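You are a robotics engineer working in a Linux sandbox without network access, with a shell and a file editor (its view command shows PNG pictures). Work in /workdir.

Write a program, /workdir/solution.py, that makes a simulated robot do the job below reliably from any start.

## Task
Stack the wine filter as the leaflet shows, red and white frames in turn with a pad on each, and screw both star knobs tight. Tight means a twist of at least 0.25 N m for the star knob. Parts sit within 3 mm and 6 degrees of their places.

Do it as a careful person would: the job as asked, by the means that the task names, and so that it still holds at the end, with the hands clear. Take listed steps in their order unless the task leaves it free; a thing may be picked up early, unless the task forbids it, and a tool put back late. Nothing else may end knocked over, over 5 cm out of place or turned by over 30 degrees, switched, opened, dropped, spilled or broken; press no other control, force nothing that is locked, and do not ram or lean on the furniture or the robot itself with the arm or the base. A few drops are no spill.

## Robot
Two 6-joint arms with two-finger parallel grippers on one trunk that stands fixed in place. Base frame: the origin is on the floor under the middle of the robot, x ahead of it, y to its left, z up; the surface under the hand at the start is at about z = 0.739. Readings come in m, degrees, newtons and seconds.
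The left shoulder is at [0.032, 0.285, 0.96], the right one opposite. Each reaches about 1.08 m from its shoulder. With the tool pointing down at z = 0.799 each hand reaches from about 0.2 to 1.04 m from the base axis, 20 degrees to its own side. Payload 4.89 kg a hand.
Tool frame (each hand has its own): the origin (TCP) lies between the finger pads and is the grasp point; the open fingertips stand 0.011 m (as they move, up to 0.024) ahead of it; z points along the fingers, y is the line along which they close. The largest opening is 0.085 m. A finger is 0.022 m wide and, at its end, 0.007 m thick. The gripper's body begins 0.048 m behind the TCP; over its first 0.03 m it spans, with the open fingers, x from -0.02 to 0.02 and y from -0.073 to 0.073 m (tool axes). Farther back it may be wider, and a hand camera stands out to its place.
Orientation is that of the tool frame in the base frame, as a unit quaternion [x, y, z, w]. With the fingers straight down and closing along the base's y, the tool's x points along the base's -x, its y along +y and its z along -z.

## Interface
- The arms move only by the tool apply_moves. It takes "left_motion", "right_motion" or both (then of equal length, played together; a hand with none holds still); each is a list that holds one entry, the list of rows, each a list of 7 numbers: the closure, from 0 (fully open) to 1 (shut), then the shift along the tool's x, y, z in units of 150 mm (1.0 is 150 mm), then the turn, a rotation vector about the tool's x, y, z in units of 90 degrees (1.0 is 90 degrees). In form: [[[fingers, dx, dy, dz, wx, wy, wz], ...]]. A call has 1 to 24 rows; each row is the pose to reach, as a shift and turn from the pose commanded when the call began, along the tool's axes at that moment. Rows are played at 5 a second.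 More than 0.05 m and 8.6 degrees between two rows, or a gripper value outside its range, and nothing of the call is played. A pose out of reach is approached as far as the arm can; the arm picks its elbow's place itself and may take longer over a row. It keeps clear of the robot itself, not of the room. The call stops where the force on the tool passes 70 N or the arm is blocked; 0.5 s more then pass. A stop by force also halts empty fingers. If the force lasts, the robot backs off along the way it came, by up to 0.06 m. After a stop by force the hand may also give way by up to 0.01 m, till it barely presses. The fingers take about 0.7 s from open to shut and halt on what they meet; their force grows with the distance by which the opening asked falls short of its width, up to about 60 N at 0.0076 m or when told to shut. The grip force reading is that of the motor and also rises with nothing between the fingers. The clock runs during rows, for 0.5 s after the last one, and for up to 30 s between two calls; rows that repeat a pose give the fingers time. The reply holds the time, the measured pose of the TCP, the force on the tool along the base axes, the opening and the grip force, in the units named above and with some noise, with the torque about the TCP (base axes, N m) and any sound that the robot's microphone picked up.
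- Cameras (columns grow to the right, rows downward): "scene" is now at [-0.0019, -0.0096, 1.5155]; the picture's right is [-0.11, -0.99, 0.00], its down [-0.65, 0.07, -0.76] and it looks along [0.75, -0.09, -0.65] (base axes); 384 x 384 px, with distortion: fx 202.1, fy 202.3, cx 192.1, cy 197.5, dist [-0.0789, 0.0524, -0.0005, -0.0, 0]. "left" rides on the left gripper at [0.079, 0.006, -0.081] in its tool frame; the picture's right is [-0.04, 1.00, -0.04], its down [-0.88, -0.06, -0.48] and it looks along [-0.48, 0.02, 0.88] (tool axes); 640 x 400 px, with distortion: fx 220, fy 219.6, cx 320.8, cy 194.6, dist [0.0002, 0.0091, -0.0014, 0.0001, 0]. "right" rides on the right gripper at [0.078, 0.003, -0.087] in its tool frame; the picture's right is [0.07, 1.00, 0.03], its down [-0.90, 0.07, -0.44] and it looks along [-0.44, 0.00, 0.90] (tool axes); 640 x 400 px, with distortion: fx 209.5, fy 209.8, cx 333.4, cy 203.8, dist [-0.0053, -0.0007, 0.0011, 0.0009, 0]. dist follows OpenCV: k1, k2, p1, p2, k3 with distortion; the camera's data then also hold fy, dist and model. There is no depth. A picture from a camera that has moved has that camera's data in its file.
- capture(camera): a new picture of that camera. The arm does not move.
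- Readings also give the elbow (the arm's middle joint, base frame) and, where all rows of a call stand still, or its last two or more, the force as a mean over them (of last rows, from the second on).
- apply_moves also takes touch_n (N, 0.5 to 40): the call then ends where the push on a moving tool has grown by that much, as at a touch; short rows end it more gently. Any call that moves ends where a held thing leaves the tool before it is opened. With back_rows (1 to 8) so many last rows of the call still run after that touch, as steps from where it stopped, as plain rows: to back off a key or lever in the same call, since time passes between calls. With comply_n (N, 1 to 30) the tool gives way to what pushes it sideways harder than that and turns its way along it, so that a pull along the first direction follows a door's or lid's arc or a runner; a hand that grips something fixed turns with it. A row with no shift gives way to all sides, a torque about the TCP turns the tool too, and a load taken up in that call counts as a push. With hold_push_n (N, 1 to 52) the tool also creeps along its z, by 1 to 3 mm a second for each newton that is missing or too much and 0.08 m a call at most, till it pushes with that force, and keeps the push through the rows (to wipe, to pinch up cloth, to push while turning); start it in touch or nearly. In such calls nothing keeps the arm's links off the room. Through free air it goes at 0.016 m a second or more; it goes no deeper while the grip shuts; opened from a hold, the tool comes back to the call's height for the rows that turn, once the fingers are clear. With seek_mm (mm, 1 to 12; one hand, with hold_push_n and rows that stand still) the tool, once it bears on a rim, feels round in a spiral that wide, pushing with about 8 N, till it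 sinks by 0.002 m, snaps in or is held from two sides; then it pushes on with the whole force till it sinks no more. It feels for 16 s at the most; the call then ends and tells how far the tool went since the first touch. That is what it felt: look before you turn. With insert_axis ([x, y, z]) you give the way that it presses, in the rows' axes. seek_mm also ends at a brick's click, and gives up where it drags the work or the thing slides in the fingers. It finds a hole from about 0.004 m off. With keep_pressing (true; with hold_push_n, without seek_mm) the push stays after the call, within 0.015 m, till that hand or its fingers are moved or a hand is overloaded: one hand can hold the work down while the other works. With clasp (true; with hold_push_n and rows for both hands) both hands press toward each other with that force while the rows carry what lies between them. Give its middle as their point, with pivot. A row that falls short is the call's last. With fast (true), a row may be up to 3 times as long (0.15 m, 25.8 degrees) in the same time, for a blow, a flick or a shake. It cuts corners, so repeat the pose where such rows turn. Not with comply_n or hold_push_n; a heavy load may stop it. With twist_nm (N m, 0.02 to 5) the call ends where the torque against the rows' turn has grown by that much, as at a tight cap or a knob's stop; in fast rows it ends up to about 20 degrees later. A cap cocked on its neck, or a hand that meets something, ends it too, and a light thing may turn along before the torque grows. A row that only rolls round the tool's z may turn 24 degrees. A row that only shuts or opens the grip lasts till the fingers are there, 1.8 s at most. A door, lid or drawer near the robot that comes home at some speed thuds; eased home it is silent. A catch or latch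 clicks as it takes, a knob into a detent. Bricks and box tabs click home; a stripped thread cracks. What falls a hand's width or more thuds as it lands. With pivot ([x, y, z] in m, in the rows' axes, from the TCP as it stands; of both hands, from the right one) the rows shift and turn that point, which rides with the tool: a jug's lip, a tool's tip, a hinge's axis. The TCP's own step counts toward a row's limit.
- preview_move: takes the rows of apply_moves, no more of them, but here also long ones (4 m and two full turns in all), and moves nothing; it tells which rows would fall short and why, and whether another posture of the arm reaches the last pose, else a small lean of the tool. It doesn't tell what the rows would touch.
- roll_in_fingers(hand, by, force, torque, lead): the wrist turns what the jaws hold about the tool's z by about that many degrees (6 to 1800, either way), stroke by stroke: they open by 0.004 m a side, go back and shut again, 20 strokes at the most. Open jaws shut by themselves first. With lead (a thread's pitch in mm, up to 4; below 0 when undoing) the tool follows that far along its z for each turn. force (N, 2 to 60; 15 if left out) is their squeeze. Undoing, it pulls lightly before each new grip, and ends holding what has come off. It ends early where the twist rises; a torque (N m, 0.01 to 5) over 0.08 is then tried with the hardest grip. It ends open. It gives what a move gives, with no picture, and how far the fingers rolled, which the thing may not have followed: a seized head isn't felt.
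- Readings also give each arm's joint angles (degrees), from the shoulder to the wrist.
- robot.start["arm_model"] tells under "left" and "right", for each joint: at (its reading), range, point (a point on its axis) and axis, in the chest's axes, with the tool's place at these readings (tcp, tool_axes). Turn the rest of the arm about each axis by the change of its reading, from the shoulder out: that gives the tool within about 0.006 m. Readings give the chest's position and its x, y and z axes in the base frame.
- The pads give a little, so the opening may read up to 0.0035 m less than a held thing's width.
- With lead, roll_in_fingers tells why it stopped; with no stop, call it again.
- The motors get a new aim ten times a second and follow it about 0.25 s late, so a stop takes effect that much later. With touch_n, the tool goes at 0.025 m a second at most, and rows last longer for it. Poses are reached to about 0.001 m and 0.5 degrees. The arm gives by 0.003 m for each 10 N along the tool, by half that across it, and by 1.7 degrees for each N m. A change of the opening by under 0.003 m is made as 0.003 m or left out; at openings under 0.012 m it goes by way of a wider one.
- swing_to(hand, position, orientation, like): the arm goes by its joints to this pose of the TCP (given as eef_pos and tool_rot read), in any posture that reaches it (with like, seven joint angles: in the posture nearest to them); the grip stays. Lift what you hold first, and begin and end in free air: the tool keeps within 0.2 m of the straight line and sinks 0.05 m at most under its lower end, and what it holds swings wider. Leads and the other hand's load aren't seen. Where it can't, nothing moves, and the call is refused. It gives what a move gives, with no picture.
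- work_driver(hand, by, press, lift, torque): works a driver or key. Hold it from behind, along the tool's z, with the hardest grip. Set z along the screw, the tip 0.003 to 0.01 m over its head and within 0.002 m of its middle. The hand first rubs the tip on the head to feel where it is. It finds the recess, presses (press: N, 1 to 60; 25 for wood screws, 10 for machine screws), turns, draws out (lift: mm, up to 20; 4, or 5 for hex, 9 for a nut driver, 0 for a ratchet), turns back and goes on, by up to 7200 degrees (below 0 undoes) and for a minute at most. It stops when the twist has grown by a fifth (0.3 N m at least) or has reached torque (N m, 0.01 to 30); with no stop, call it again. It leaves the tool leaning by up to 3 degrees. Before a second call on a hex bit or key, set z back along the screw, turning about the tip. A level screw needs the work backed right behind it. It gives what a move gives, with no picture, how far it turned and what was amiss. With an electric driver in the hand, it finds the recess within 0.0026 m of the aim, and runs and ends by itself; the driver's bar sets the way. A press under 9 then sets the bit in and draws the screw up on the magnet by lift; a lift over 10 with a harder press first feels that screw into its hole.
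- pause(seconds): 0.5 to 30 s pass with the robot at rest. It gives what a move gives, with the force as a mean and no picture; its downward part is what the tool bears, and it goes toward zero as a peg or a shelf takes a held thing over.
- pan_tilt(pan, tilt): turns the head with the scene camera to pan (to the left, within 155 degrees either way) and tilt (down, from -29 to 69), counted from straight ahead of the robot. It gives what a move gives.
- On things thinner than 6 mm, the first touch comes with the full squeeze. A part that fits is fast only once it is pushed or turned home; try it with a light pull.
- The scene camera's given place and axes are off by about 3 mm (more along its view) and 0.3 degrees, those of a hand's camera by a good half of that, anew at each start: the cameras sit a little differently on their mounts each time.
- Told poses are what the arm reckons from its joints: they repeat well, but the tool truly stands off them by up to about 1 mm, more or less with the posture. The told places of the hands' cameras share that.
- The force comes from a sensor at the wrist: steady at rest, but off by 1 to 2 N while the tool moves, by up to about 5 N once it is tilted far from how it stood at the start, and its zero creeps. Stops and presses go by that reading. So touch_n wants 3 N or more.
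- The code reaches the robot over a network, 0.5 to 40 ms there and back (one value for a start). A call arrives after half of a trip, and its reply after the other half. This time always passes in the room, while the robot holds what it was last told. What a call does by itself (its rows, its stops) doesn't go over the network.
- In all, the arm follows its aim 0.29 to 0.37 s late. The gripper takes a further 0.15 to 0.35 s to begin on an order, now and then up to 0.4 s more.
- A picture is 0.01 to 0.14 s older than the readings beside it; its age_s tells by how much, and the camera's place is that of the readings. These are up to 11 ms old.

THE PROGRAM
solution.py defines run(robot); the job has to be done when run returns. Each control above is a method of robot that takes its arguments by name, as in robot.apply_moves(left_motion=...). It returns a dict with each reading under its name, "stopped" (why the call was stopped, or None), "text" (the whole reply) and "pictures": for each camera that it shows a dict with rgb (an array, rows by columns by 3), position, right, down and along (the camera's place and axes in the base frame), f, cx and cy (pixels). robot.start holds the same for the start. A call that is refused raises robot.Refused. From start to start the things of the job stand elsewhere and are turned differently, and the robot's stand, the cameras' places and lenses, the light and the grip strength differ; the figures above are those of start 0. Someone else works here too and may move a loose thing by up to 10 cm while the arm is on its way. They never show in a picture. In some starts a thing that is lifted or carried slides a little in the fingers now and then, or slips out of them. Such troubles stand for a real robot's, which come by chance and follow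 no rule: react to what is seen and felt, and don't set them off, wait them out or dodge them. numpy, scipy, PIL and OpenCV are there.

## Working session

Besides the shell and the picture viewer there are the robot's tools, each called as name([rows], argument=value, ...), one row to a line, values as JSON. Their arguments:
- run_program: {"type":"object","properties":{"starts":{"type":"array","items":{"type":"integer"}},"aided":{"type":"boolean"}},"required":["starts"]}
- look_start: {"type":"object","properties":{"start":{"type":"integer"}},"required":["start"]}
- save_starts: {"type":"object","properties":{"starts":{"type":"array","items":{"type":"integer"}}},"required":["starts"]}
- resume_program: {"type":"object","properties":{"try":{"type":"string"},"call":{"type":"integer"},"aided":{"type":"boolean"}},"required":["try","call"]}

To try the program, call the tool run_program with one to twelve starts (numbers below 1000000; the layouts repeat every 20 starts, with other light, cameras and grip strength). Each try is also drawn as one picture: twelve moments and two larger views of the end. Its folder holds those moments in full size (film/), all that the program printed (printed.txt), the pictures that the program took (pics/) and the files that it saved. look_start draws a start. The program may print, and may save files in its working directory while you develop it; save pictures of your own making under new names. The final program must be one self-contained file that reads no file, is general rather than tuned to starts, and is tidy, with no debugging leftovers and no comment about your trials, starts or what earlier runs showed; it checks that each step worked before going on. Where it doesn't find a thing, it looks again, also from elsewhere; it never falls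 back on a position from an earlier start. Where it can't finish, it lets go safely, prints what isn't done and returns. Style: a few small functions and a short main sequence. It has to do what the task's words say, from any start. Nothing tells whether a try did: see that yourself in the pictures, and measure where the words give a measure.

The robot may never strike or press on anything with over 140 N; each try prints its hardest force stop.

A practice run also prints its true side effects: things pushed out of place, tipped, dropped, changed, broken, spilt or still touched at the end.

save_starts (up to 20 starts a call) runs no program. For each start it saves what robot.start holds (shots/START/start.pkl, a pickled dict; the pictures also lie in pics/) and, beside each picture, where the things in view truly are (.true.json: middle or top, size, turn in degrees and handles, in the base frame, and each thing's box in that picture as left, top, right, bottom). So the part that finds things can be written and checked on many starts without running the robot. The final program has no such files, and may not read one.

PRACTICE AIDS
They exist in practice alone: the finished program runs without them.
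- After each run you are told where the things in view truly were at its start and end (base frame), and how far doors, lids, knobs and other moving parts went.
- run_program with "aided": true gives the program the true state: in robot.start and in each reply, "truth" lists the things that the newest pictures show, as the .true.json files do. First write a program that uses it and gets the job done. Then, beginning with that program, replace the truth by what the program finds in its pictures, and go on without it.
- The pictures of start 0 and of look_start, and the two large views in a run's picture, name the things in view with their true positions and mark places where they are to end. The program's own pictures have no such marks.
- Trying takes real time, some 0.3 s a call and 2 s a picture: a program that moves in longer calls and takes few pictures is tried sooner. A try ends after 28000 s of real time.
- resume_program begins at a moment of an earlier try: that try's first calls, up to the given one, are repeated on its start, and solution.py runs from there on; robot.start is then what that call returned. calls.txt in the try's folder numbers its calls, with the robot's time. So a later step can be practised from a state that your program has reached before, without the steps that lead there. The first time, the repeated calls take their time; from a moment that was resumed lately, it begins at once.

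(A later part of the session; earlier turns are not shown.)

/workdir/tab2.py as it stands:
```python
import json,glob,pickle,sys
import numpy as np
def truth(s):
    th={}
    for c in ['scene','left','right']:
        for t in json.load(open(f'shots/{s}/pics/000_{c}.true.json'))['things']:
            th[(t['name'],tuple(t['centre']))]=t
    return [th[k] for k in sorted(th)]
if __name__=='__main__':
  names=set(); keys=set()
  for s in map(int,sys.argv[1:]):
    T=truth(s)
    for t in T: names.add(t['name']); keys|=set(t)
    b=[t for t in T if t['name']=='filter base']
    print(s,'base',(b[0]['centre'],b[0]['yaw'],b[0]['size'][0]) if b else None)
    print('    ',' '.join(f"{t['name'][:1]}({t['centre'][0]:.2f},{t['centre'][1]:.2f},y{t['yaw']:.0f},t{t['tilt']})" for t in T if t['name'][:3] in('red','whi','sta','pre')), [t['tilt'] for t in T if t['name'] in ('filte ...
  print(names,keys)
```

run_program(starts=[2], aided=true)

```text
start 2: the program ran to its end; ended at 55 s after 53 calls; force stops 0; side effects: none; picture: runs/003_start2/film.png
truly, at the start (base frame, m): red filter frame middle [0.485, 0.377, 0.756], turned 16.0 degrees; filter pad middle [0.574, 0.218, 0.764], turned -5.0 degrees; white filter frame middle [0.78, -0.367, 0.756], turned 74.0 degrees; filter pad middle [0.613, -0.197, 0.764], turned 0.0 degrees; red filter frame middle [0.758, 0.373, 0.759], turned 91.0 degrees; filter pad middle [0.725, 0.233, 0.764], turned -169.0 degrees; white filter frame middle [0.569, -0.391, 0.754], turned 178.0 degrees; filter pad middle [0.765, -0.183, 0.764], turned -153.0 degrees; pressure plate middle [0.764, 0.007, 0.765], turned -43.0 degrees; washer middle [0.664, 0.149, 0.762], turned 128.0 degrees; washer middle [0.688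, -0.101, 0.762], turned 87.0 degrees; star knob middle [0.519, 0.0, 0.756], turned -58.0 degrees; star knob middle [0.476, -0.09, 0.756], turned 53.0 degrees; filter base middle [0.628, 0.016, 0.804], turned -84.0 degrees; grey plastic board middle [0.67, 0.02, 0.753], turned -84.0 degrees; wine filter leaflet middle [0.931, 0.078, 0.876], turned -81.0 degrees
truly, at the end (base frame, m): red filter frame middle [0.485, 0.377, 0.756], turned 16.0 degrees; filter pad middle [0.574, 0.218, 0.764], turned -5.0 degrees; white filter frame middle [0.78, -0.367, 0.756], turned 74.0 degrees; filter pad middle [0.613, -0.197, 0.764], turned 0.0 degrees; red filter frame middle [0.758, 0.373, 0.759], turned 91.0 degrees; filter pad middle [0.725, 0.233, 0.764], turned -169.0 degrees; white filter frame middle [0.569, -0.391, 0.754], turned 178.0 degrees; filter pad middle [0.765, -0.183, 0.764], turned -153.0 degrees; pressure plate middle [0.764, 0.007, 0.765], turned -43.0 degrees; washer middle [0.664, 0.149, 0.762], turned 128.0 degrees; washer middle [0.688, -0.101, 0.762], turned 87.0 degrees; star knob middle [0.519, 0.0, 0.756], turned -58.0 degrees; star knob middle [0.476, -0.09, 0.756], turned 53.0 degrees; filter base middle [0.628, 0.016, 0.804], turned -84.0 degrees; grey plastic board middle [0.67, 0.02, 0.753], turned -84.0 degrees
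clock: 1.5
left_eef_pos: [0.5498, 0.3003, 1.0498]
left_tool_rot: [0.0, 1.0, -0.001, 0.002]
left_contact_force: [0.3, 0.0, -0.1]
left_ft_torque: [0.01, 0.03, -0.01]
left_width: 0.0853
left_gripper_force: 0.0
left_joint angles: [-1.7, 0.6, 0.0, 103.2, 103.9, 89.9, -1.8]
left_elbow: [0.065, 0.4129, 1.385]
right_eef_pos: [0.5719, -0.2516, 1.0659]
right_tool_rot: [0.001, 1.0, 0.0, -0.001]
right_contact_force: [0.2, -0.2, 0.3]
right_ft_torque: [0.04, 0.03, -0.01]
right_width: 0.0853
right_gripper_force: 0.1
right_joint angles: [3.8, 5.0, 0.0, 96.0, 101.0, 90.0, 3.9]
right_elbow: [0.097, -0.4109, 1.3831]
left joints allow a turn about the tool's z of: [170.0, -170.0]
chest position: [-0.0, -0.0, 0.9602]
chest axes: [[1.0, 0.0001, -0.0001], [-0.0001, 1.0, -0.0001], [0.0001, 0.0001, 1.0]]
head pan, tilt: [-2.6, 53.8]
dict_keys(['stopped', 'text', 'clock', 'left_eef_pos', 'left_tool_rot', 'left_contact_force', 'left_ft_torque', 'left_width', 'left_gripper_force', 'left_joint angles', 'left_elbow', 'right_eef_pos', 'right_tool_rot', 'right_contact_force', 'right_ft_torque', 'right_width', 'right_gripper_force', 'right_joint angles', 'right_elbow', "left joints allow a turn about the tool's z of", 'chest position', 'chest axes', 'head pan, tilt', 'truth', 'pictures']) dict_keys([])
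taken dict_keys(['stopped', 'text', 'taken', 'truth', 'pictures'])
```

```bash
cd /workdir && ls runs/003_start2 runs/003_start2/pics runs/003_start2/film; head -20 runs/003_start2/calls.txt
```

```text
runs/003_start2:
calls.txt
film
film.png
pics
printed.txt
snap000.pkl
snap001.pkl
snap002.pkl
snap003.pkl
snap004.pkl
snap005.pkl
snap006.pkl
snap007.pkl
snap008.pkl
snap009.pkl
snap010.pkl
snap011.pkl
snap012.pkl
snap013.pkl
snap014.pkl
snap015.pkl
snap016.pkl
solution.py

runs/003_start2/film:
00_0s.png
01_5s.png
02_11s.png
03_17s.png
04_22s.png
05_28s.png
06_28s.png
07_33s.png
08_40s.png
09_46s.png
10_52s.png
11_55s.png

runs/003_start2/pics:
000_left.json
000_left.png
000_right.json
000_right.png
000_scene.json
000_scene.png
005_left.json
005_left.png
007_left.json
007_left.png
009_left.json
009_left.png
011_left.json
011_left.png
014_left.json
014_left.png
016_left.json
016_left.png
018_left.json
018_left.png
023_left.json
023_left.png
028_left.json
028_left.png
032_left.json
032_left.png
037_left.json
037_left.png
042_left.json
042_left.png
047_left.json
047_left.png
052_left.json
052_left.png
056_left.json
056_left.png
059_left.json
059_left.png
061_left.json
061_left.png
1 1.5 s apply_moves
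2 2.9 s apply_moves
3 5.4 s apply_moves
4 5.4 s capture
5 6.9 s apply_moves
6 6.9 s capture
7 8.2 s apply_moves
8 8.2 s capture
9 9.8 s apply_moves
10 9.8 s capture
11 11.1 s apply_moves
12 11.1 s capture
13 12.5 s apply_moves
14 12.6 s capture
15 13.8 s apply_moves
16 13.8 s capture
17 15.7 s apply_moves
18 16.9 s apply_moves
19 17.8 s apply_moves
20 17.8 s capture
```

View /workdir/runs/003_start2/film.png

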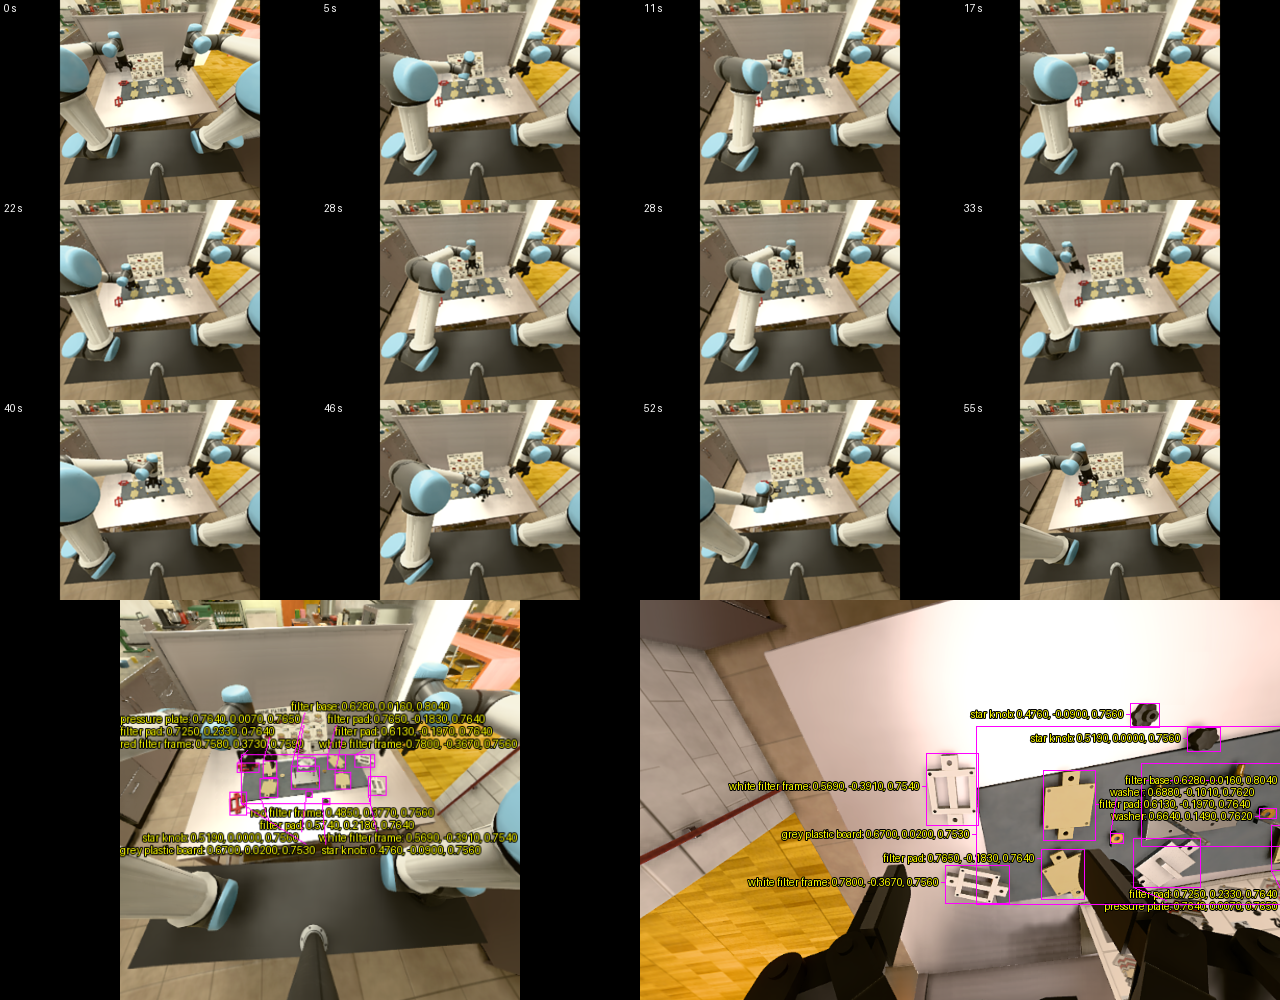

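```bash
cd /workdir && cat > mont2.py <<'E'
import sys,cv2,numpy as np
# usage: out cols scale rot files
out,cols,sc,rot=sys.argv[1],int(sys.argv[2]),float(sys.argv[3]),int(sys.argv[4])
ims=[cv2.imread(f) for f in sys.argv[5:]]
ims=[cv2.resize(i[::-1,::-1] if rot else i,(int(640*sc),int(400*sc)),interpolation=cv2.INTER_CUBIC if sc>1 else cv2.INTER_AREA) for i in ims]
for i,f in zip(ims,sys.argv[5:]): cv2.putText(i,f.split('/')[-1],(3,12),0,0.45,(0,255,0),1)
while len(ims)%cols: ims.append(ims[0]*0)
cv2.imwrite(out,np.vstack([np.hstack(ims[i:i+cols]) for i in range(0,len(ims),cols)]))
E
python3 mont2.py pics/m.png 3 1 1 runs/003_start2/pics/0{05,07,09,11,14,16,18}_left.png
```

```text
(no output)
```

View /workdir/pics/m.png

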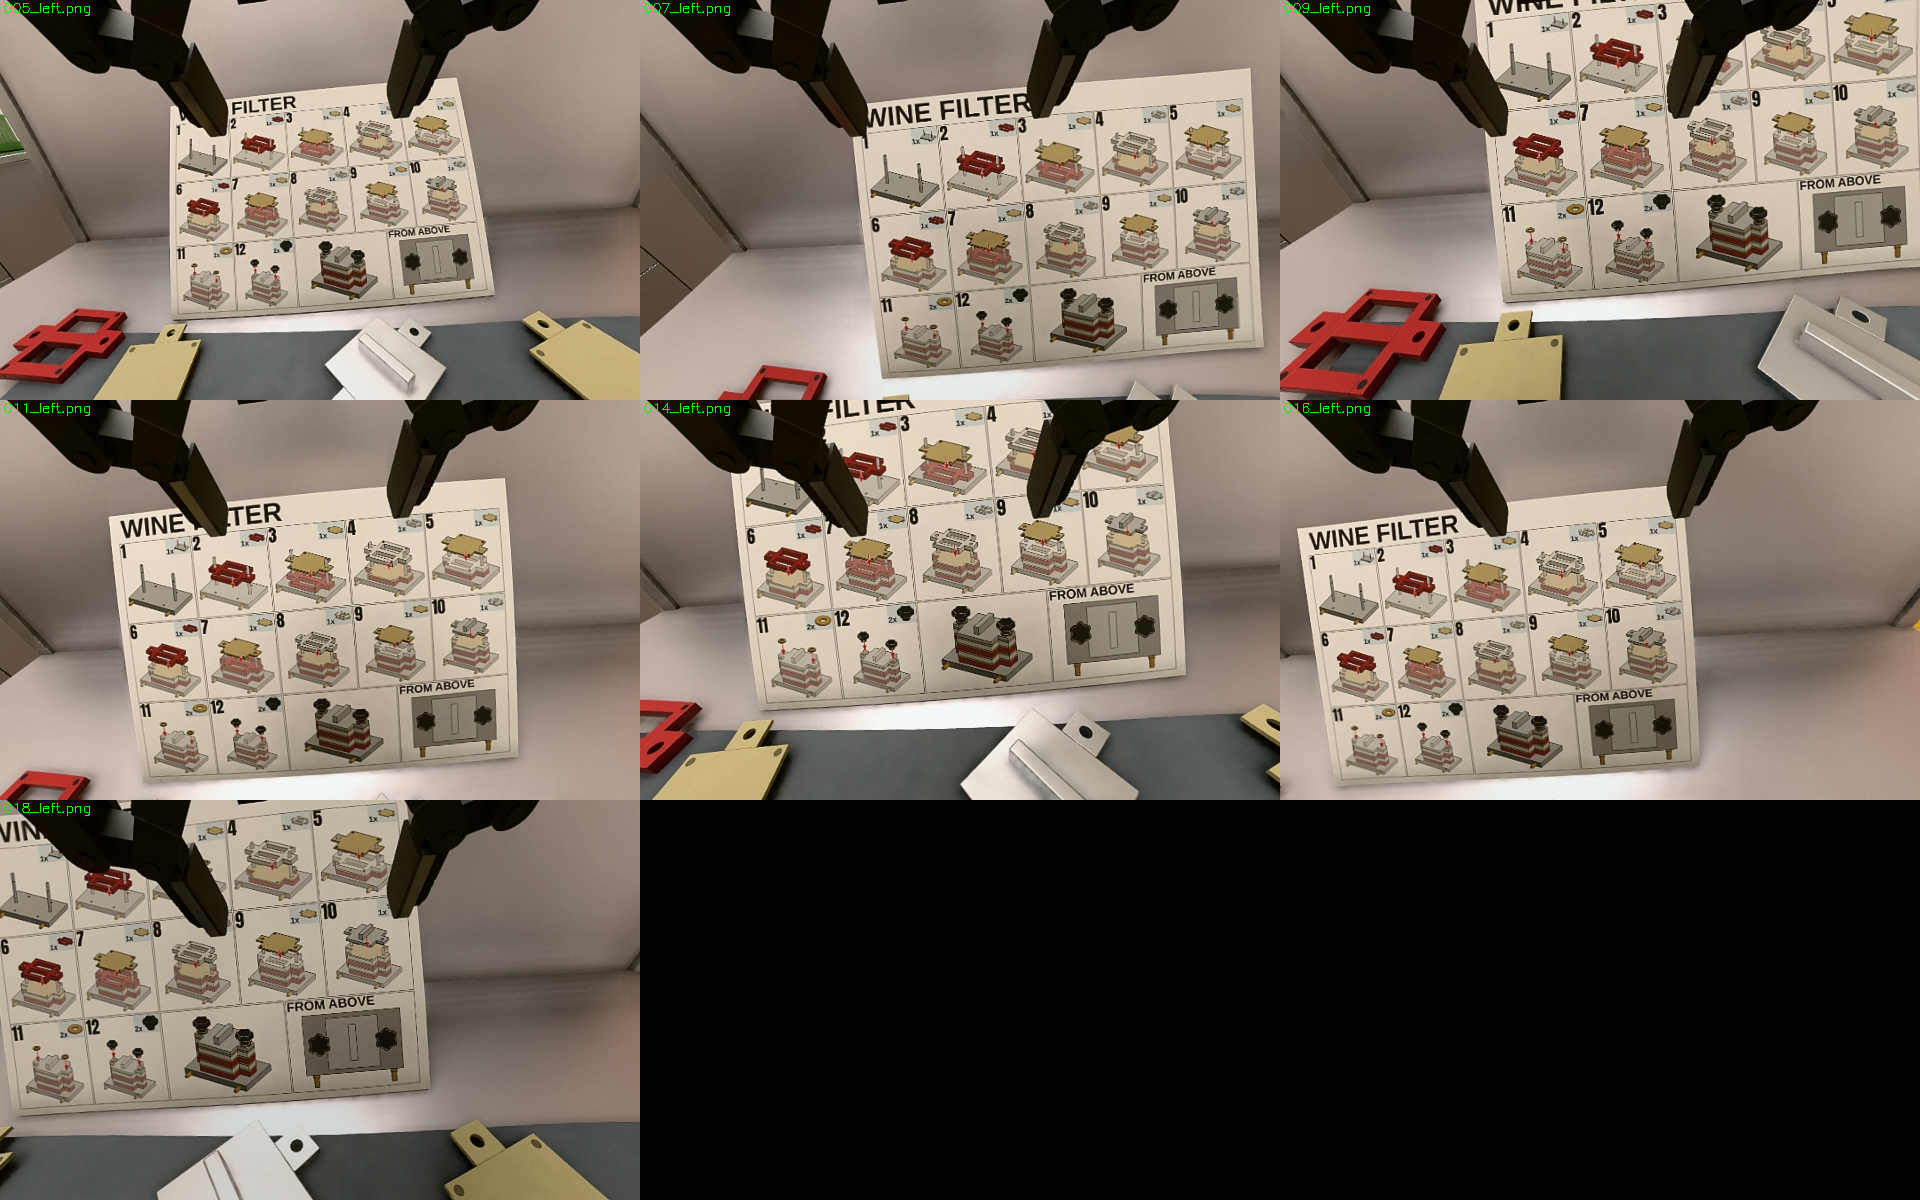

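```bash
cd /workdir && python3 mont2.py pics/m.png 3 1 1 runs/003_start2/pics/0{23,28,32,37,42,47,52,56,59,61}_left.png
```

```text
(no output)
```

View /workdir/pics/m.png

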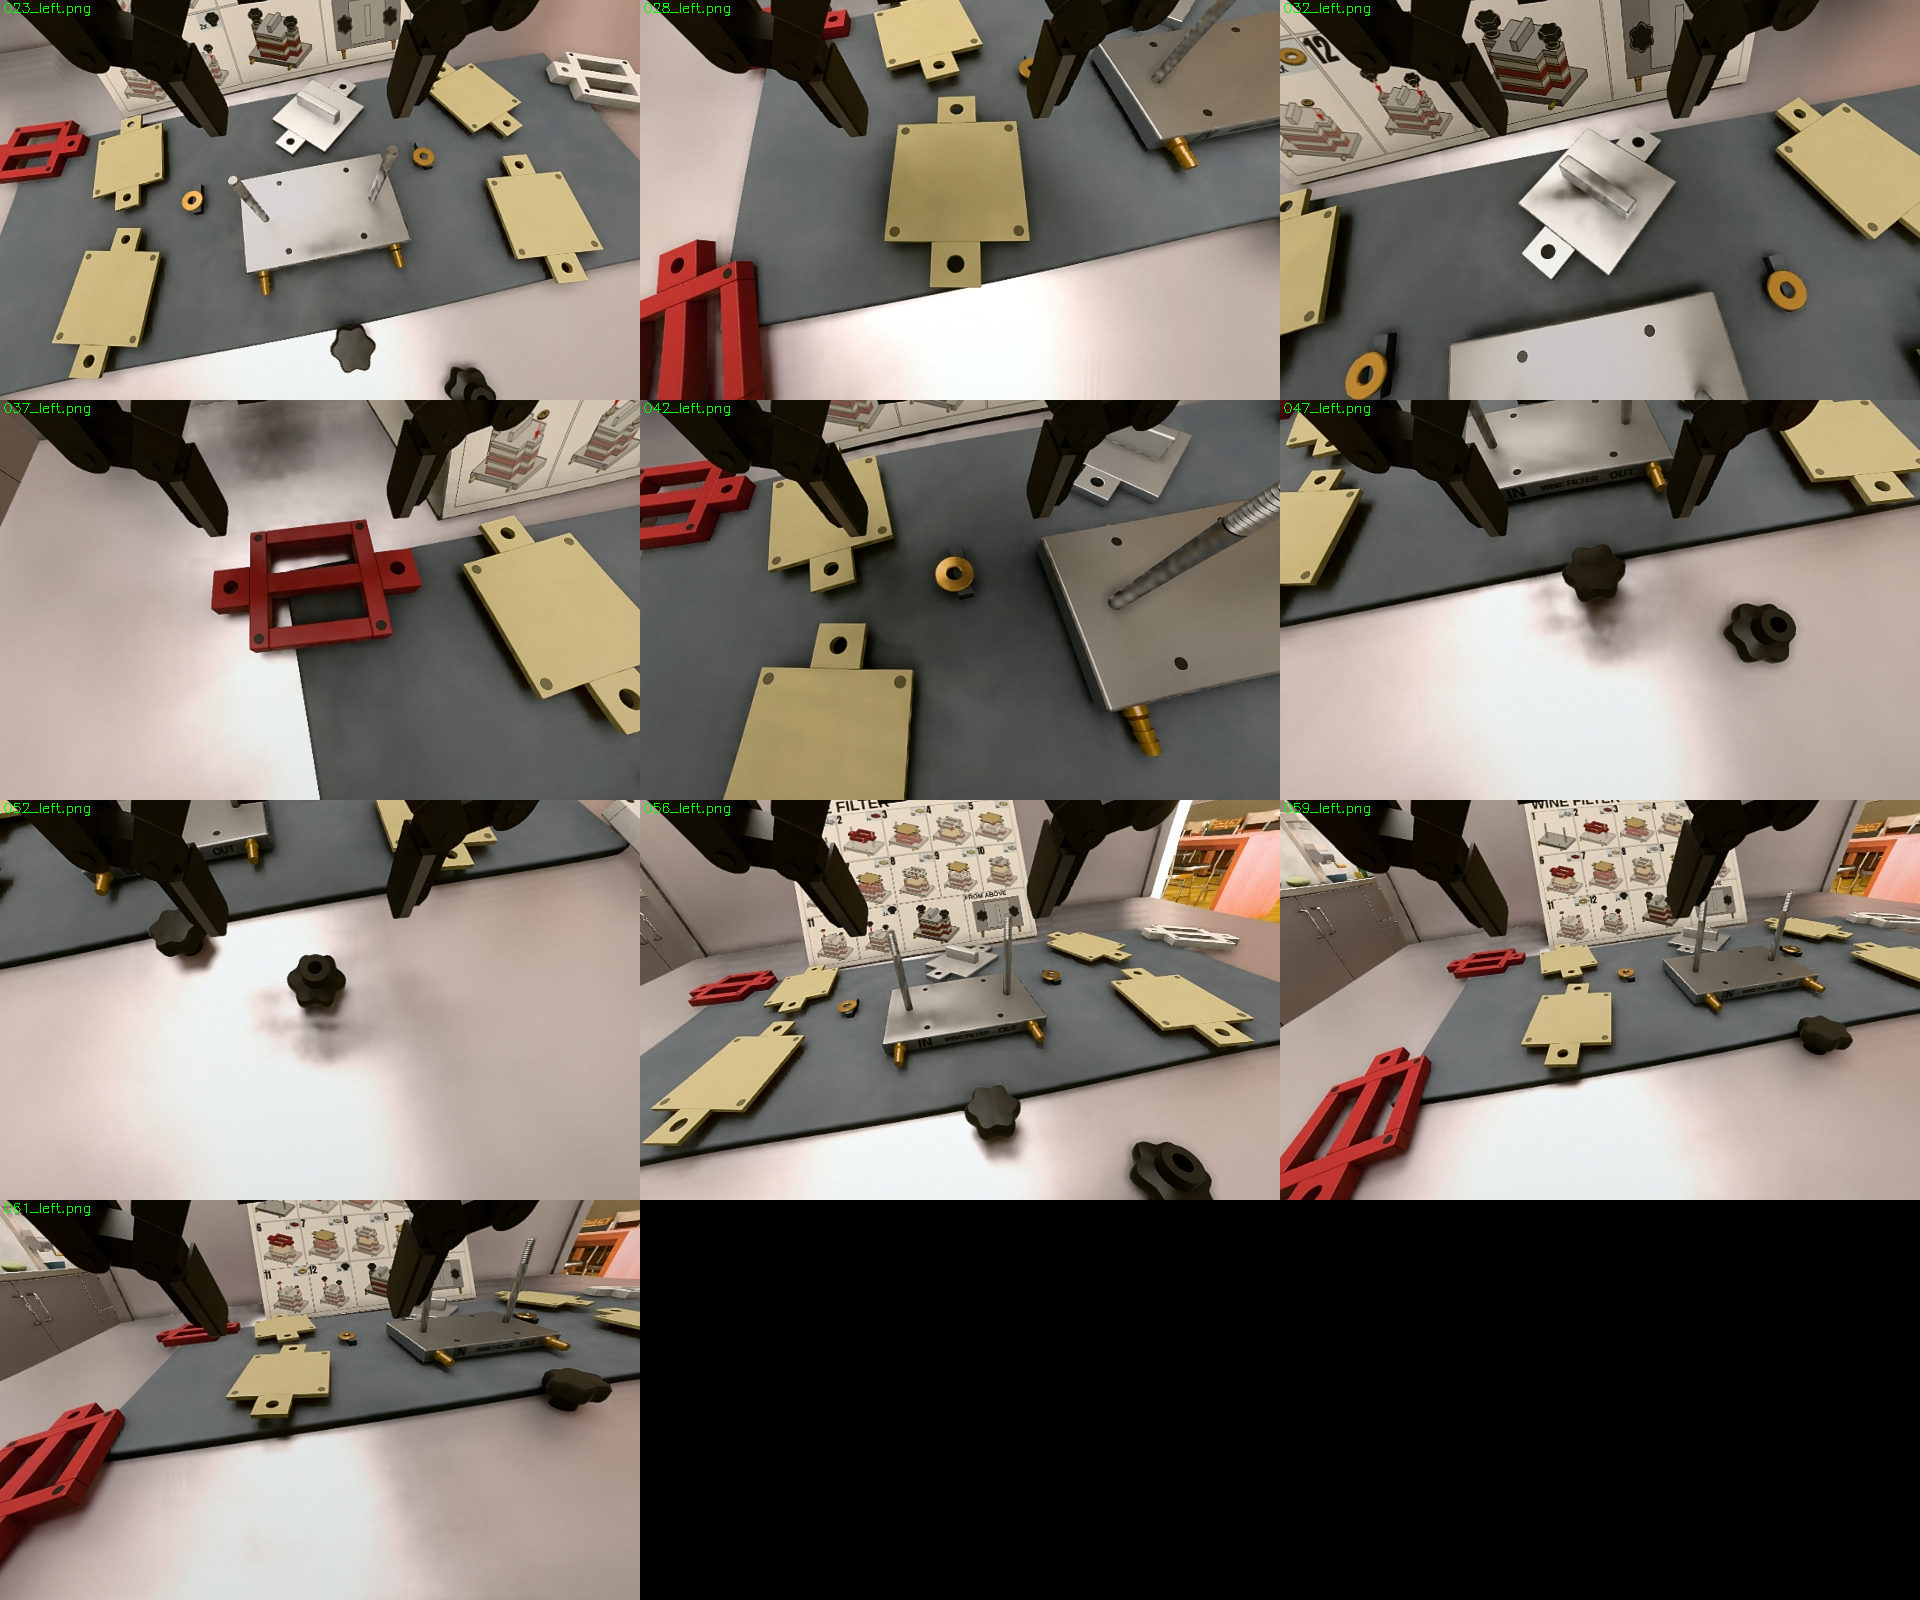

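```bash
cd /workdir && python3 - <<'E'
from tab2 import truth
for s in range(20):
    T=truth(s); d={}
    for t in T: d.setdefault(t['name'],(t['size'],t['foot_top_z']))
    print(s,*[d.get(n) for n in ('filter pad','filter base','washer')],d['star knob'][0])
E
cat > vis0.py <<'E'
import numpy as np, cv2, pickle
def proj(c,P):
    P=np.asarray(P,float)-c['position']
    x=P@c['right'];y=P@c['down'];z=P@c['along']
    x=x/z;y=y/z
    k1,k2,p1,p2,k3=c['dist']; r2=x*x+y*y; g=1+k1*r2+k2*r2*r2+k3*r2**3
    return np.stack([c['cx']+c['f']*(x*g+2*p1*x*y+p2*(r2+2*x*x)),c['cy']+c['fy']*(y*g+p1*(r2+2*y*y)+2*p2*x*y)],-1)
def ortho(c,ctr,yaw,half,res):
    a=np.radians(yaw); ex=np.array([np.cos(a),np.sin(a),0]); ey=np.array([-np.sin(a),np.cos(a),0])
    u=np.arange(-half[0],half[0]+1e-9,res); v=np.arange(half[1],-half[1]-1e-9,-res)
    P=np.array(ctr)+u[None,:,None]*ex+v[:,None,None]*ey
    m=proj(c,P).astype(np.float32)
    return cv2.remap(c['rgb'],m[...,0],m[...,1],cv2.INTER_CUBIC)
def grid(im,half,res,st=0.01):
    im=im.copy(); h,w=im.shape[:2]
    for k in range(-20,21):
        for j in range(-20,21):
            x=int(round((k*st+half[0])/res)); y=int(round((j*st+half[1])/res))
            cv2.circle(im,(x,y),2 if k==0 or j==0 else 1,(0,255,0),-1)
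    return im
def load(run,i):
    d=pickle.load(open(f'runs/{run}/snap{i:03d}.pkl','rb')); return d['r']['pictures'][d['cam']],d
E
python3 - <<'E'
from vis0 import *
R='003_start2'
half=(0.08,0.06);res=0.00025
L=[(8,(0.574,0.218,0.766),-5),(10,(0.758,0.373,0.765),91),(9,(0.764,0.007,0.760),-43),(7,(0.628,0.016,0.768),-84),(11,(0.664,0.149,0.763),-84),(13,(0.476,-0.09,0.756),53)]
ims=[grid(ortho(load(R,i)[0],c,y,half,res),half,res) for i,c,y in L]
cv2.imwrite('pics/m.png',np.vstack([np.hstack(ims[:3]),np.hstack(ims[3:])])[:,:,::-1])
print(load(R,8)[1]['r']['truth'])
E
```

```text
0 ([0.125, 0.079, 0.004], [0.758, 0.762]) None ([0.022, 0.022, 0.002], [0.756, 0.759]) [0.035, 0.03, 0.024]
1 ([0.13, 0.082, 0.004], [0.756, 0.76]) ([0.155, 0.117, 0.103], [0.747, 0.85]) ([0.023, 0.023, 0.002], [0.755, 0.757]) [0.036, 0.031, 0.026]
2 ([0.128, 0.081, 0.004], [0.762, 0.766]) ([0.152, 0.115, 0.101], [0.753, 0.854]) ([0.023, 0.023, 0.002], [0.761, 0.763]) [0.036, 0.031, 0.025]
3 ([0.13, 0.082, 0.004], [0.756, 0.759]) ([0.154, 0.116, 0.103], [0.746, 0.849]) ([0.023, 0.023, 0.002], [0.754, 0.756]) [0.036, 0.031, 0.025]
4 ([0.131, 0.083, 0.004], [0.759, 0.763]) ([0.155, 0.117, 0.103], [0.749, 0.853]) ([0.023, 0.023, 0.002], [0.757, 0.759]) [0.037, 0.032, 0.026]
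5 ([0.129, 0.082, 0.004], [0.761, 0.764]) ([0.153, 0.116, 0.102], [0.751, 0.853]) ([0.023, 0.023, 0.002], [0.759, 0.761]) [0.036, 0.031, 0.025]
6 ([0.125, 0.079, 0.004], [0.763, 0.766]) ([0.148, 0.112, 0.099], [0.753, 0.852]) ([0.022, 0.022, 0.002], [0.761, 0.763]) [0.035, 0.03, 0.024]
7 ([0.135, 0.085, 0.004], [0.764, 0.768]) ([0.16, 0.121, 0.107], [0.754, 0.861]) ([0.024, 0.024, 0.002], [0.762, 0.764]) [0.038, 0.033, 0.026]
8 ([0.128, 0.08, 0.004], [0.762, 0.766]) ([0.151, 0.114, 0.101], [0.752, 0.853]) ([0.023, 0.023, 0.002], [0.76, 0.762]) [0.036, 0.031, 0.025]
9 ([0.133, 0.084, 0.004], [0.757, 0.761]) ([0.158, 0.119, 0.105], [0.747, 0.852]) ([0.024, 0.024, 0.002], [0.755, 0.758]) [0.037, 0.032, 0.026]
10 ([0.134, 0.084, 0.004], [0.767, 0.771]) ([0.159, 0.12, 0.106], [0.758, 0.864]) ([0.024, 0.024, 0.002], [0.765, 0.768]) [0.037, 0.032, 0.026]
11 ([0.127, 0.08, 0.004], [0.759, 0.763]) ([0.151, 0.114, 0.1], [0.749, 0.849]) ([0.023, 0.023, 0.002], [0.757, 0.759]) [0.035, 0.031, 0.025]
12 ([0.126, 0.079, 0.004], [0.762, 0.766]) ([0.149, 0.113, 0.1], [0.752, 0.852]) ([0.022, 0.022, 0.002], [0.76, 0.762]) [0.035, 0.03, 0.025]
13 ([0.134, 0.085, 0.004], [0.763, 0.767]) ([0.159, 0.12, 0.106], [0.753, 0.859]) ([0.024, 0.024, 0.002], [0.761, 0.763]) [0.037, 0.032, 0.026]
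14 ([0.125, 0.079, 0.004], [0.763, 0.767]) ([0.148, 0.112, 0.099], [0.754, 0.852]) ([0.022, 0.022, 0.002], [0.761, 0.763]) [0.035, 0.03, 0.025]
15 ([0.128, 0.081, 0.004], [0.767, 0.771]) ([0.152, 0.115, 0.101], [0.758, 0.859]) ([0.023, 0.023, 0.002], [0.765, 0.768]) [0.036, 0.031, 0.025]
16 ([0.133, 0.084, 0.004], [0.754, 0.758]) ([0.158, 0.12, 0.105], [0.744, 0.849]) ([0.024, 0.024, 0.002], [0.752, 0.754]) [0.037, 0.032, 0.026]
17 ([0.128, 0.08, 0.004], [0.76, 0.764]) ([0.151, 0.114, 0.101], [0.751, 0.852]) ([0.023, 0.023, 0.002], [0.758, 0.761]) [0.036, 0.031, 0.025]
18 ([0.132, 0.083, 0.004], [0.759, 0.763]) ([0.157, 0.118, 0.104], [0.749, 0.854]) ([0.023, 0.023, 0.002], [0.757, 0.76]) [0.037, 0.032, 0.026]
19 ([0.127, 0.08, 0.004], [0.758, 0.761]) ([0.15, 0.114, 0.1], [0.748, 0.848]) ([0.023, 0.023, 0.002], [0.756, 0.758]) [0.035, 0.031, 0.025]
[{'name': 'red filter frame', 'centre': [0.485, 0.377, 0.756], 'size': [0.128, 0.081, 0.011], 'yaw': 16.0, 'tilt': 7, 'foot_top_z': [0.743, 0.769]}, {'name': 'filter pad', 'centre': [0.574, 0.218, 0.764], 'size': [0.128, 0.081, 0.004], 'yaw': -5.0, 'tilt': 0, 'foot_top_z': [0.762, 0.766]}, {'name': 'white filter frame', 'centre': [0.78, -0.367, 0.756], 'size': [0.128, 0.081, 0.011], 'yaw': 74.0, 'tilt': 5, 'foot_top_z': [0.743, 0.768]}, {'name': 'filter pad', 'centre': [0.613, -0.197, 0.764], 'size': [0.128, 0.081, 0.004], 'yaw': 0.0, 'tilt': 0, 'foot_top_z': [0.762, 0.766]}, {'name': 'red filter frame', 'centre': [0.758, 0.373, 0.759], 'size': [0.128, 0.081, 0.011], 'yaw': 91.0, 'tilt': 0, 'foot_top_z': [0.753, 0.765]}, {'name': 'filter pad', 'centre': [0.725, 0.233, 0.764], 'size': [0.128, 0.081, 0.004], 'yaw': -169.0, 'tilt': 0, 'foot_top_z': [0.762, 0.766]}, {'name': 'white filter frame', 'centre': [0.569, -0.391, 0.754],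 'size': [0.128, 0.081, 0.011], 'yaw': 178.0, 'tilt': 7, 'foot_top_z': [0.744, 0.765]}, {'name': 'filter pad', 'centre': [0.765, -0.183, 0.764], 'size': [0.128, 0.081, 0.004], 'yaw': -153.0, 'tilt': 0, 'foot_top_z': [0.762, 0.766]}, {'name': 'pressure plate', 'centre': [0.764, 0.007, 0.765], 'size': [0.128, 0.081, 0.025], 'yaw': -43.0, 'tilt': 0, 'foot_top_z': [0.753, 0.778]}, {'name': 'washer', 'centre': [0.664, 0.149, 0.762], 'size': [0.023, 0.023, 0.002], 'yaw': 128.0, 'tilt': 0, 'foot_top_z': [0.761, 0.763]}, {'name': 'washer', 'centre': [0.688, -0.101, 0.762], 'size': [0.023, 0.023, 0.002], 'yaw': 87.0, 'tilt': 0, 'foot_top_z': [0.761, 0.763]}, {'name': 'star knob', 'centre': [0.519, 0.0, 0.756], 'size': [0.036, 0.031, 0.025], 'yaw': -58.0, 'tilt': 0, 'foot_top_z': [0.744, 0.769]}, {'name': 'star knob', 'centre': [0.476, -0.09, 0.756], 'size': [0.036, 0.031, 0.025], 'yaw': 53.0, 'tilt': 180, 'foot_top_z': [0.744, 0.769]}, {'name': 'filter base', 'centre': [0.628, 0.016, 0.804], 'size': [0.152, 0.115, 0.101], 'yaw': -84.0, 'tilt': 0, 'foot_top_z': [0.753, 0.854]}, {'name': 'grey plastic board', 'centre': [0.67, 0.02, 0.753], 'size': [0.724, 0.278, 0.019], 'yaw': -84.0, 'tilt': 0, 'foot_top_z': [0.744, 0.762]}, {'name': 'wine filter leaflet', 'centre': [0.931, 0.078, 0.876], 'size': [0.42, 0.193, 0.265], 'yaw': -81.0, 'tilt': 0, 'foot_top_z': [0.744, 1.009]}]
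```

View /workdir/pics/m.png

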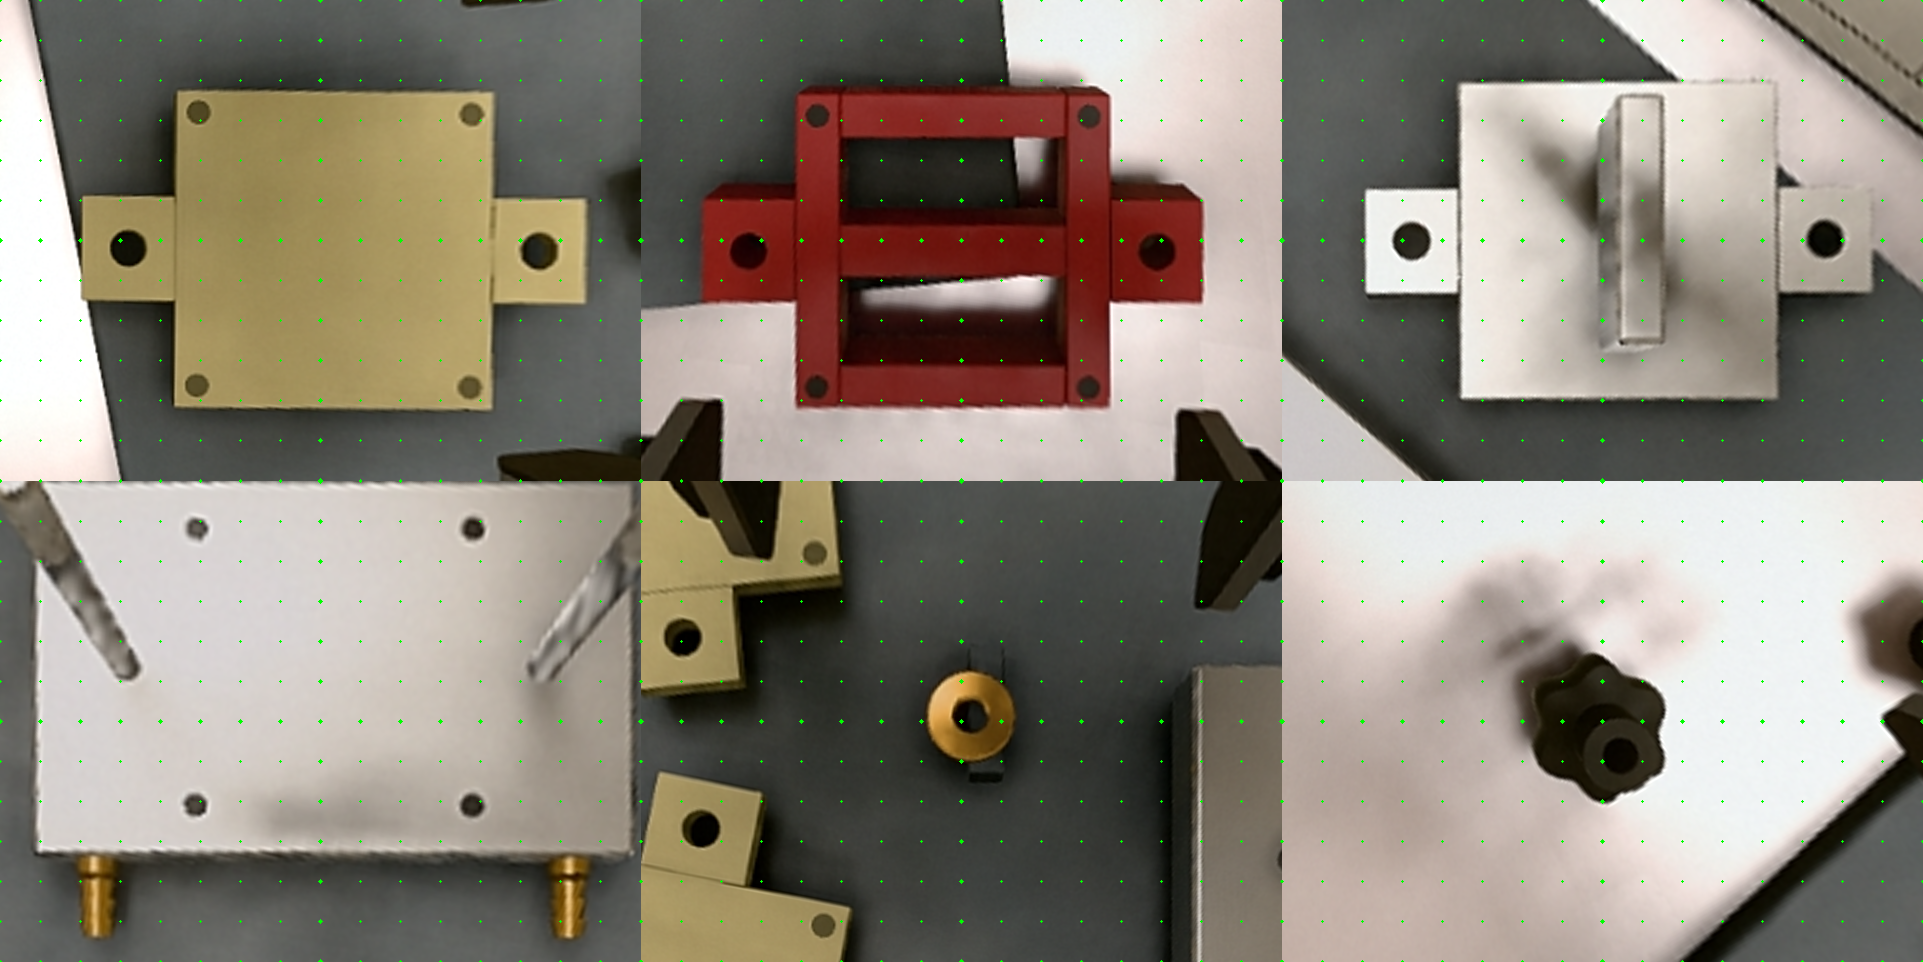

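save_starts(starts=[20,21,22,23,24,25,26,27,28,29,30,31,32,33,34,35,36,37,38,39])

```text
shots/20: start.pkl, pics/000_scene.true.json, pics/000_right.true.json, pics/000_left.true.json
shots/21: start.pkl, pics/000_scene.true.json, pics/000_right.true.json, pics/000_left.true.json
shots/22: start.pkl, pics/000_scene.true.json, pics/000_right.true.json, pics/000_left.true.json
shots/23: start.pkl, pics/000_scene.true.json, pics/000_right.true.json, pics/000_left.true.json
shots/24: start.pkl, pics/000_scene.true.json, pics/000_right.true.json, pics/000_left.true.json
shots/25: start.pkl, pics/000_scene.true.json, pics/000_right.true.json, pics/000_left.true.json
shots/26: start.pkl, pics/000_scene.true.json, pics/000_right.true.json, pics/000_left.true.json
shots/27: start.pkl, pics/000_scene.true.json, pics/000_right.true.json, pics/000_left.true.json
shots/28: start.pkl, pics/000_scene.true.json, pics/000_right.true.json, pics/000_left.true.json
shots/29: start.pkl, pics/000_scene.true.json, pics/000_right.true.json, pics/000_left.true.json
shots/30: start.pkl, pics/000_scene.true.json, pics/000_right.true.json, pics/000_left.true.json
shots/31: start.pkl, pics/000_scene.true.json, pics/000_right.true.json, pics/000_left.true.json
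shots/32: start.pkl, pics/000_scene.true.json, pics/000_right.true.json, pics/000_left.true.json
shots/33: start.pkl, pics/000_scene.true.json, pics/000_right.true.json, pics/000_left.true.json
shots/34: start.pkl, pics/000_scene.true.json, pics/000_right.true.json, pics/000_left.true.json
shots/35: start.pkl, pics/000_scene.true.json, pics/000_right.true.json, pics/000_left.true.json
shots/36: start.pkl, pics/000_scene.true.json, pics/000_right.true.json, pics/000_left.true.json
shots/37: start.pkl, pics/000_scene.true.json, pics/000_right.true.json, pics/000_left.true.json
shots/38: start.pkl, pics/000_scene.true.json, pics/000_right.true.json, pics/000_left.true.json
shots/39: start.pkl, pics/000_scene.true.json, pics/000_right.true.json, pics/000_left.true.json
```

```bash
cd /workdir && python3 tab2.py $(seq 20 39)
```

```text
20 base None
     p(0.95,-0.04,y104,t0) r(0.72,0.27,y-114,t0) r(0.99,0.27,y4,t0) s(0.68,-0.12,y-51,t0) s(0.77,0.02,y-85,t0) w(0.73,-0.42,y-14,t0) w(0.93,-0.41,y42,t0) []
21 base ([0.789, 0.186, 0.799], -80.0, 0.155)
     p(0.92,0.22,y144,t0) r(0.70,0.52,y-31,t0) r(0.91,0.63,y17,t6) s(0.63,0.23,y158,t180) s(0.69,0.12,y170,t0) w(0.75,-0.20,y16,t8) w(1.02,-0.13,y165,t0) []
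22 base ([0.628, 0.016, 0.804], -84.0, 0.152)
     p(0.76,0.01,y-43,t0) r(0.48,0.38,y16,t7) r(0.76,0.37,y91,t0) s(0.51,-0.08,y113,t81) s(0.52,0.00,y-58,t0) w(0.57,-0.39,y178,t7) w(0.78,-0.37,y74,t5) []
23 base ([0.736, 0.19, 0.798], -81.0, 0.154)
     p(0.88,0.13,y-87,t0) r(0.64,0.54,y-46,t0) r(0.82,0.59,y42,t7) s(0.67,0.04,y-142,t0) s(0.67,0.31,y-144,t0) w(0.75,-0.17,y-164,t0) w(1.01,-0.16,y-77,t7) []
24 base ([0.75, -0.072, 0.801], -99.0, 0.155)
     p(0.89,-0.08,y-63,t0) r(0.79,0.32,y-107,t6) r(0.96,0.31,y110,t5) s(0.67,-0.19,y29,t0) s(0.88,0.03,y28,t0) w(0.69,-0.42,y179,t0) w(0.83,-0.43,y32,t0) []
25 base ([0.781, -0.169, 0.802], -105.0, 0.153)
     p(0.92,-0.22,y-47,t0) r(0.83,0.18,y-173,t0) r(1.06,0.09,y-171,t7) s(0.66,-0.19,y3,t0) s(0.92,0.15,y-141,t0) w(0.63,-0.47,y-9,t0) w(0.79,-0.56,y-130,t0) []
26 base ([0.682, 0.166, 0.802], -79.0, 0.148)
     p(0.82,0.17,y-58,t0) r(0.51,0.51,y-153,t8) r(0.78,0.56,y5,t0) s(0.59,0.05,y-93,t0) s(0.76,0.30,y-178,t0) w(0.77,-0.18,y28,t0) w(0.96,-0.13,y-8,t6) []
27 base ([0.697, 0.118, 0.807], -85.0, 0.16)
     p(0.84,0.11,y-31,t0) r(0.62,0.46,y-120,t0) r(0.87,0.50,y49,t7) s(0.57,0.04,y45,t0) s(0.66,0.23,y-34,t0) w(0.64,-0.25,y178,t0) w(0.84,-0.27,y-72,t6) []
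28 base ([0.645, -0.102, 0.803], -98.0, 0.151)
     p(0.76,-0.12,y-100,t0) r(0.66,0.27,y-167,t0) r(0.88,0.20,y175,t8) s(0.54,-0.04,y138,t0) s(0.57,-0.21,y132,t0) w(0.56,-0.47,y-150,t0) w(0.75,-0.46,y128,t0) []
29 base ([0.748, -0.166, 0.8], -104.0, 0.158)
     p(0.89,-0.21,y40,t0) r(0.75,0.24,y94,t6) r(0.98,0.13,y-25,t0) s(0.62,-0.07,y-111,t90) s(0.64,-0.26,y-163,t0) w(0.56,-0.53,y111,t6) w(0.76,-0.56,y82,t7) []
30 base ([0.631, -0.014, 0.811], -93.0, 0.159)
     p(0.78,0.01,y-106,t0) r(0.51,-0.36,y-25,t0) r(0.58,0.37,y169,t10) s(0.49,-0.11,y-91,t0) s(0.53,0.03,y-142,t0) w(0.79,0.33,y-4,t0) w(0.82,-0.37,y146,t7) []
31 base ([0.765, 0.043, 0.799], -84.0, 0.151)
     p(0.89,0.02,y-84,t0) r(0.67,0.40,y-14,t0) r(0.85,0.43,y-41,t9) s(0.67,0.15,y-68,t0) s(0.73,-0.09,y158,t0) w(0.71,-0.33,y-66,t0) w(0.93,-0.32,y1,t12) []
32 base ([0.707, 0.016, 0.802], -93.0, 0.149)
     p(0.86,-0.01,y-41,t0) r(0.60,-0.33,y-99,t0) r(0.90,0.41,y122,t6) s(0.64,-0.08,y-23,t0) s(0.65,0.15,y38,t0) w(0.64,0.36,y176,t0) w(0.83,-0.33,y173,t0) []
33 base ([0.683, 0.096, 0.806], -82.0, 0.159)
     p(0.83,0.11,y114,t0) r(0.55,0.48,y112,t6) r(0.78,0.47,y168,t0) s(0.58,0.04,y84,t0) s(0.59,0.20,y-13,t0) w(0.68,-0.29,y-169,t9) w(0.82,-0.28,y-112,t7) []
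34 base ([0.64, 0.057, 0.803], -89.0, 0.148)
     p(0.77,0.07,y43,t0) r(0.44,0.38,y-168,t0) r(0.77,0.42,y67,t8) s(0.57,-0.04,y-101,t0) s(0.72,0.17,y6,t0) w(0.53,-0.30,y-41,t8) w(0.80,-0.30,y91,t0) []
35 base ([0.737, -0.236, 0.808], -103.0, 0.152)
     p(0.90,-0.29,y61,t0) r(0.82,0.11,y-171,t0) r(0.99,0.03,y-7,t0) s(0.62,-0.36,y108,t0) s(0.70,-0.12,y137,t0) w(0.64,-0.55,y-165,t0) w(0.84,-0.64,y156,t10) []
36 base ([0.802, -0.138, 0.797], -94.0, 0.158)
     p(0.94,-0.21,y126,t0) r(0.71,0.23,y-63,t7) r(0.96,0.25,y91,t5) s(0.66,-0.18,y-168,t0) s(0.74,-0.01,y-103,t0) w(0.76,-0.48,y100,t0) w(0.93,-0.54,y-92,t6) []
37 base ([0.745, 0.022, 0.801], -90.0, 0.151)
     p(0.88,-0.00,y-99,t0) r(0.66,0.35,y-147,t0) r(0.88,0.36,y-106,t0) s(0.62,-0.08,y157,t0) s(0.63,0.06,y-29,t0) w(0.63,-0.34,y86,t7) w(0.96,-0.34,y-128,t7) []
38 base ([0.703, -0.009, 0.802], -94.0, 0.157)
     p(0.84,-0.05,y-80,t0) r(0.65,-0.37,y169,t0) r(0.91,0.36,y140,t0) s(0.60,-0.06,y65,t0) s(0.79,0.31,y-79,t0) w(0.64,0.33,y-161,t0) w(0.78,-0.38,y-102,t0) []
39 base ([0.756, 0.036, 0.798], -81.0, 0.15)
     p(0.93,-0.01,y75,t0) r(0.69,0.39,y33,t0) r(0.85,0.39,y12,t0) s(0.65,-0.09,y-127,t0) s(0.66,0.15,y33,t0) w(0.74,-0.33,y127,t0) w(0.98,-0.30,y148,t0) []
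{'grey plastic board', 'washer', 'red filter frame', 'pressure plate', 'filter pad', 'filter base', 'white filter frame', 'wine filter leaflet', 'star knob'} {'foot_top_z', 'centre', 'size', 'name', 'tilt', 'box', 'yaw'}
```

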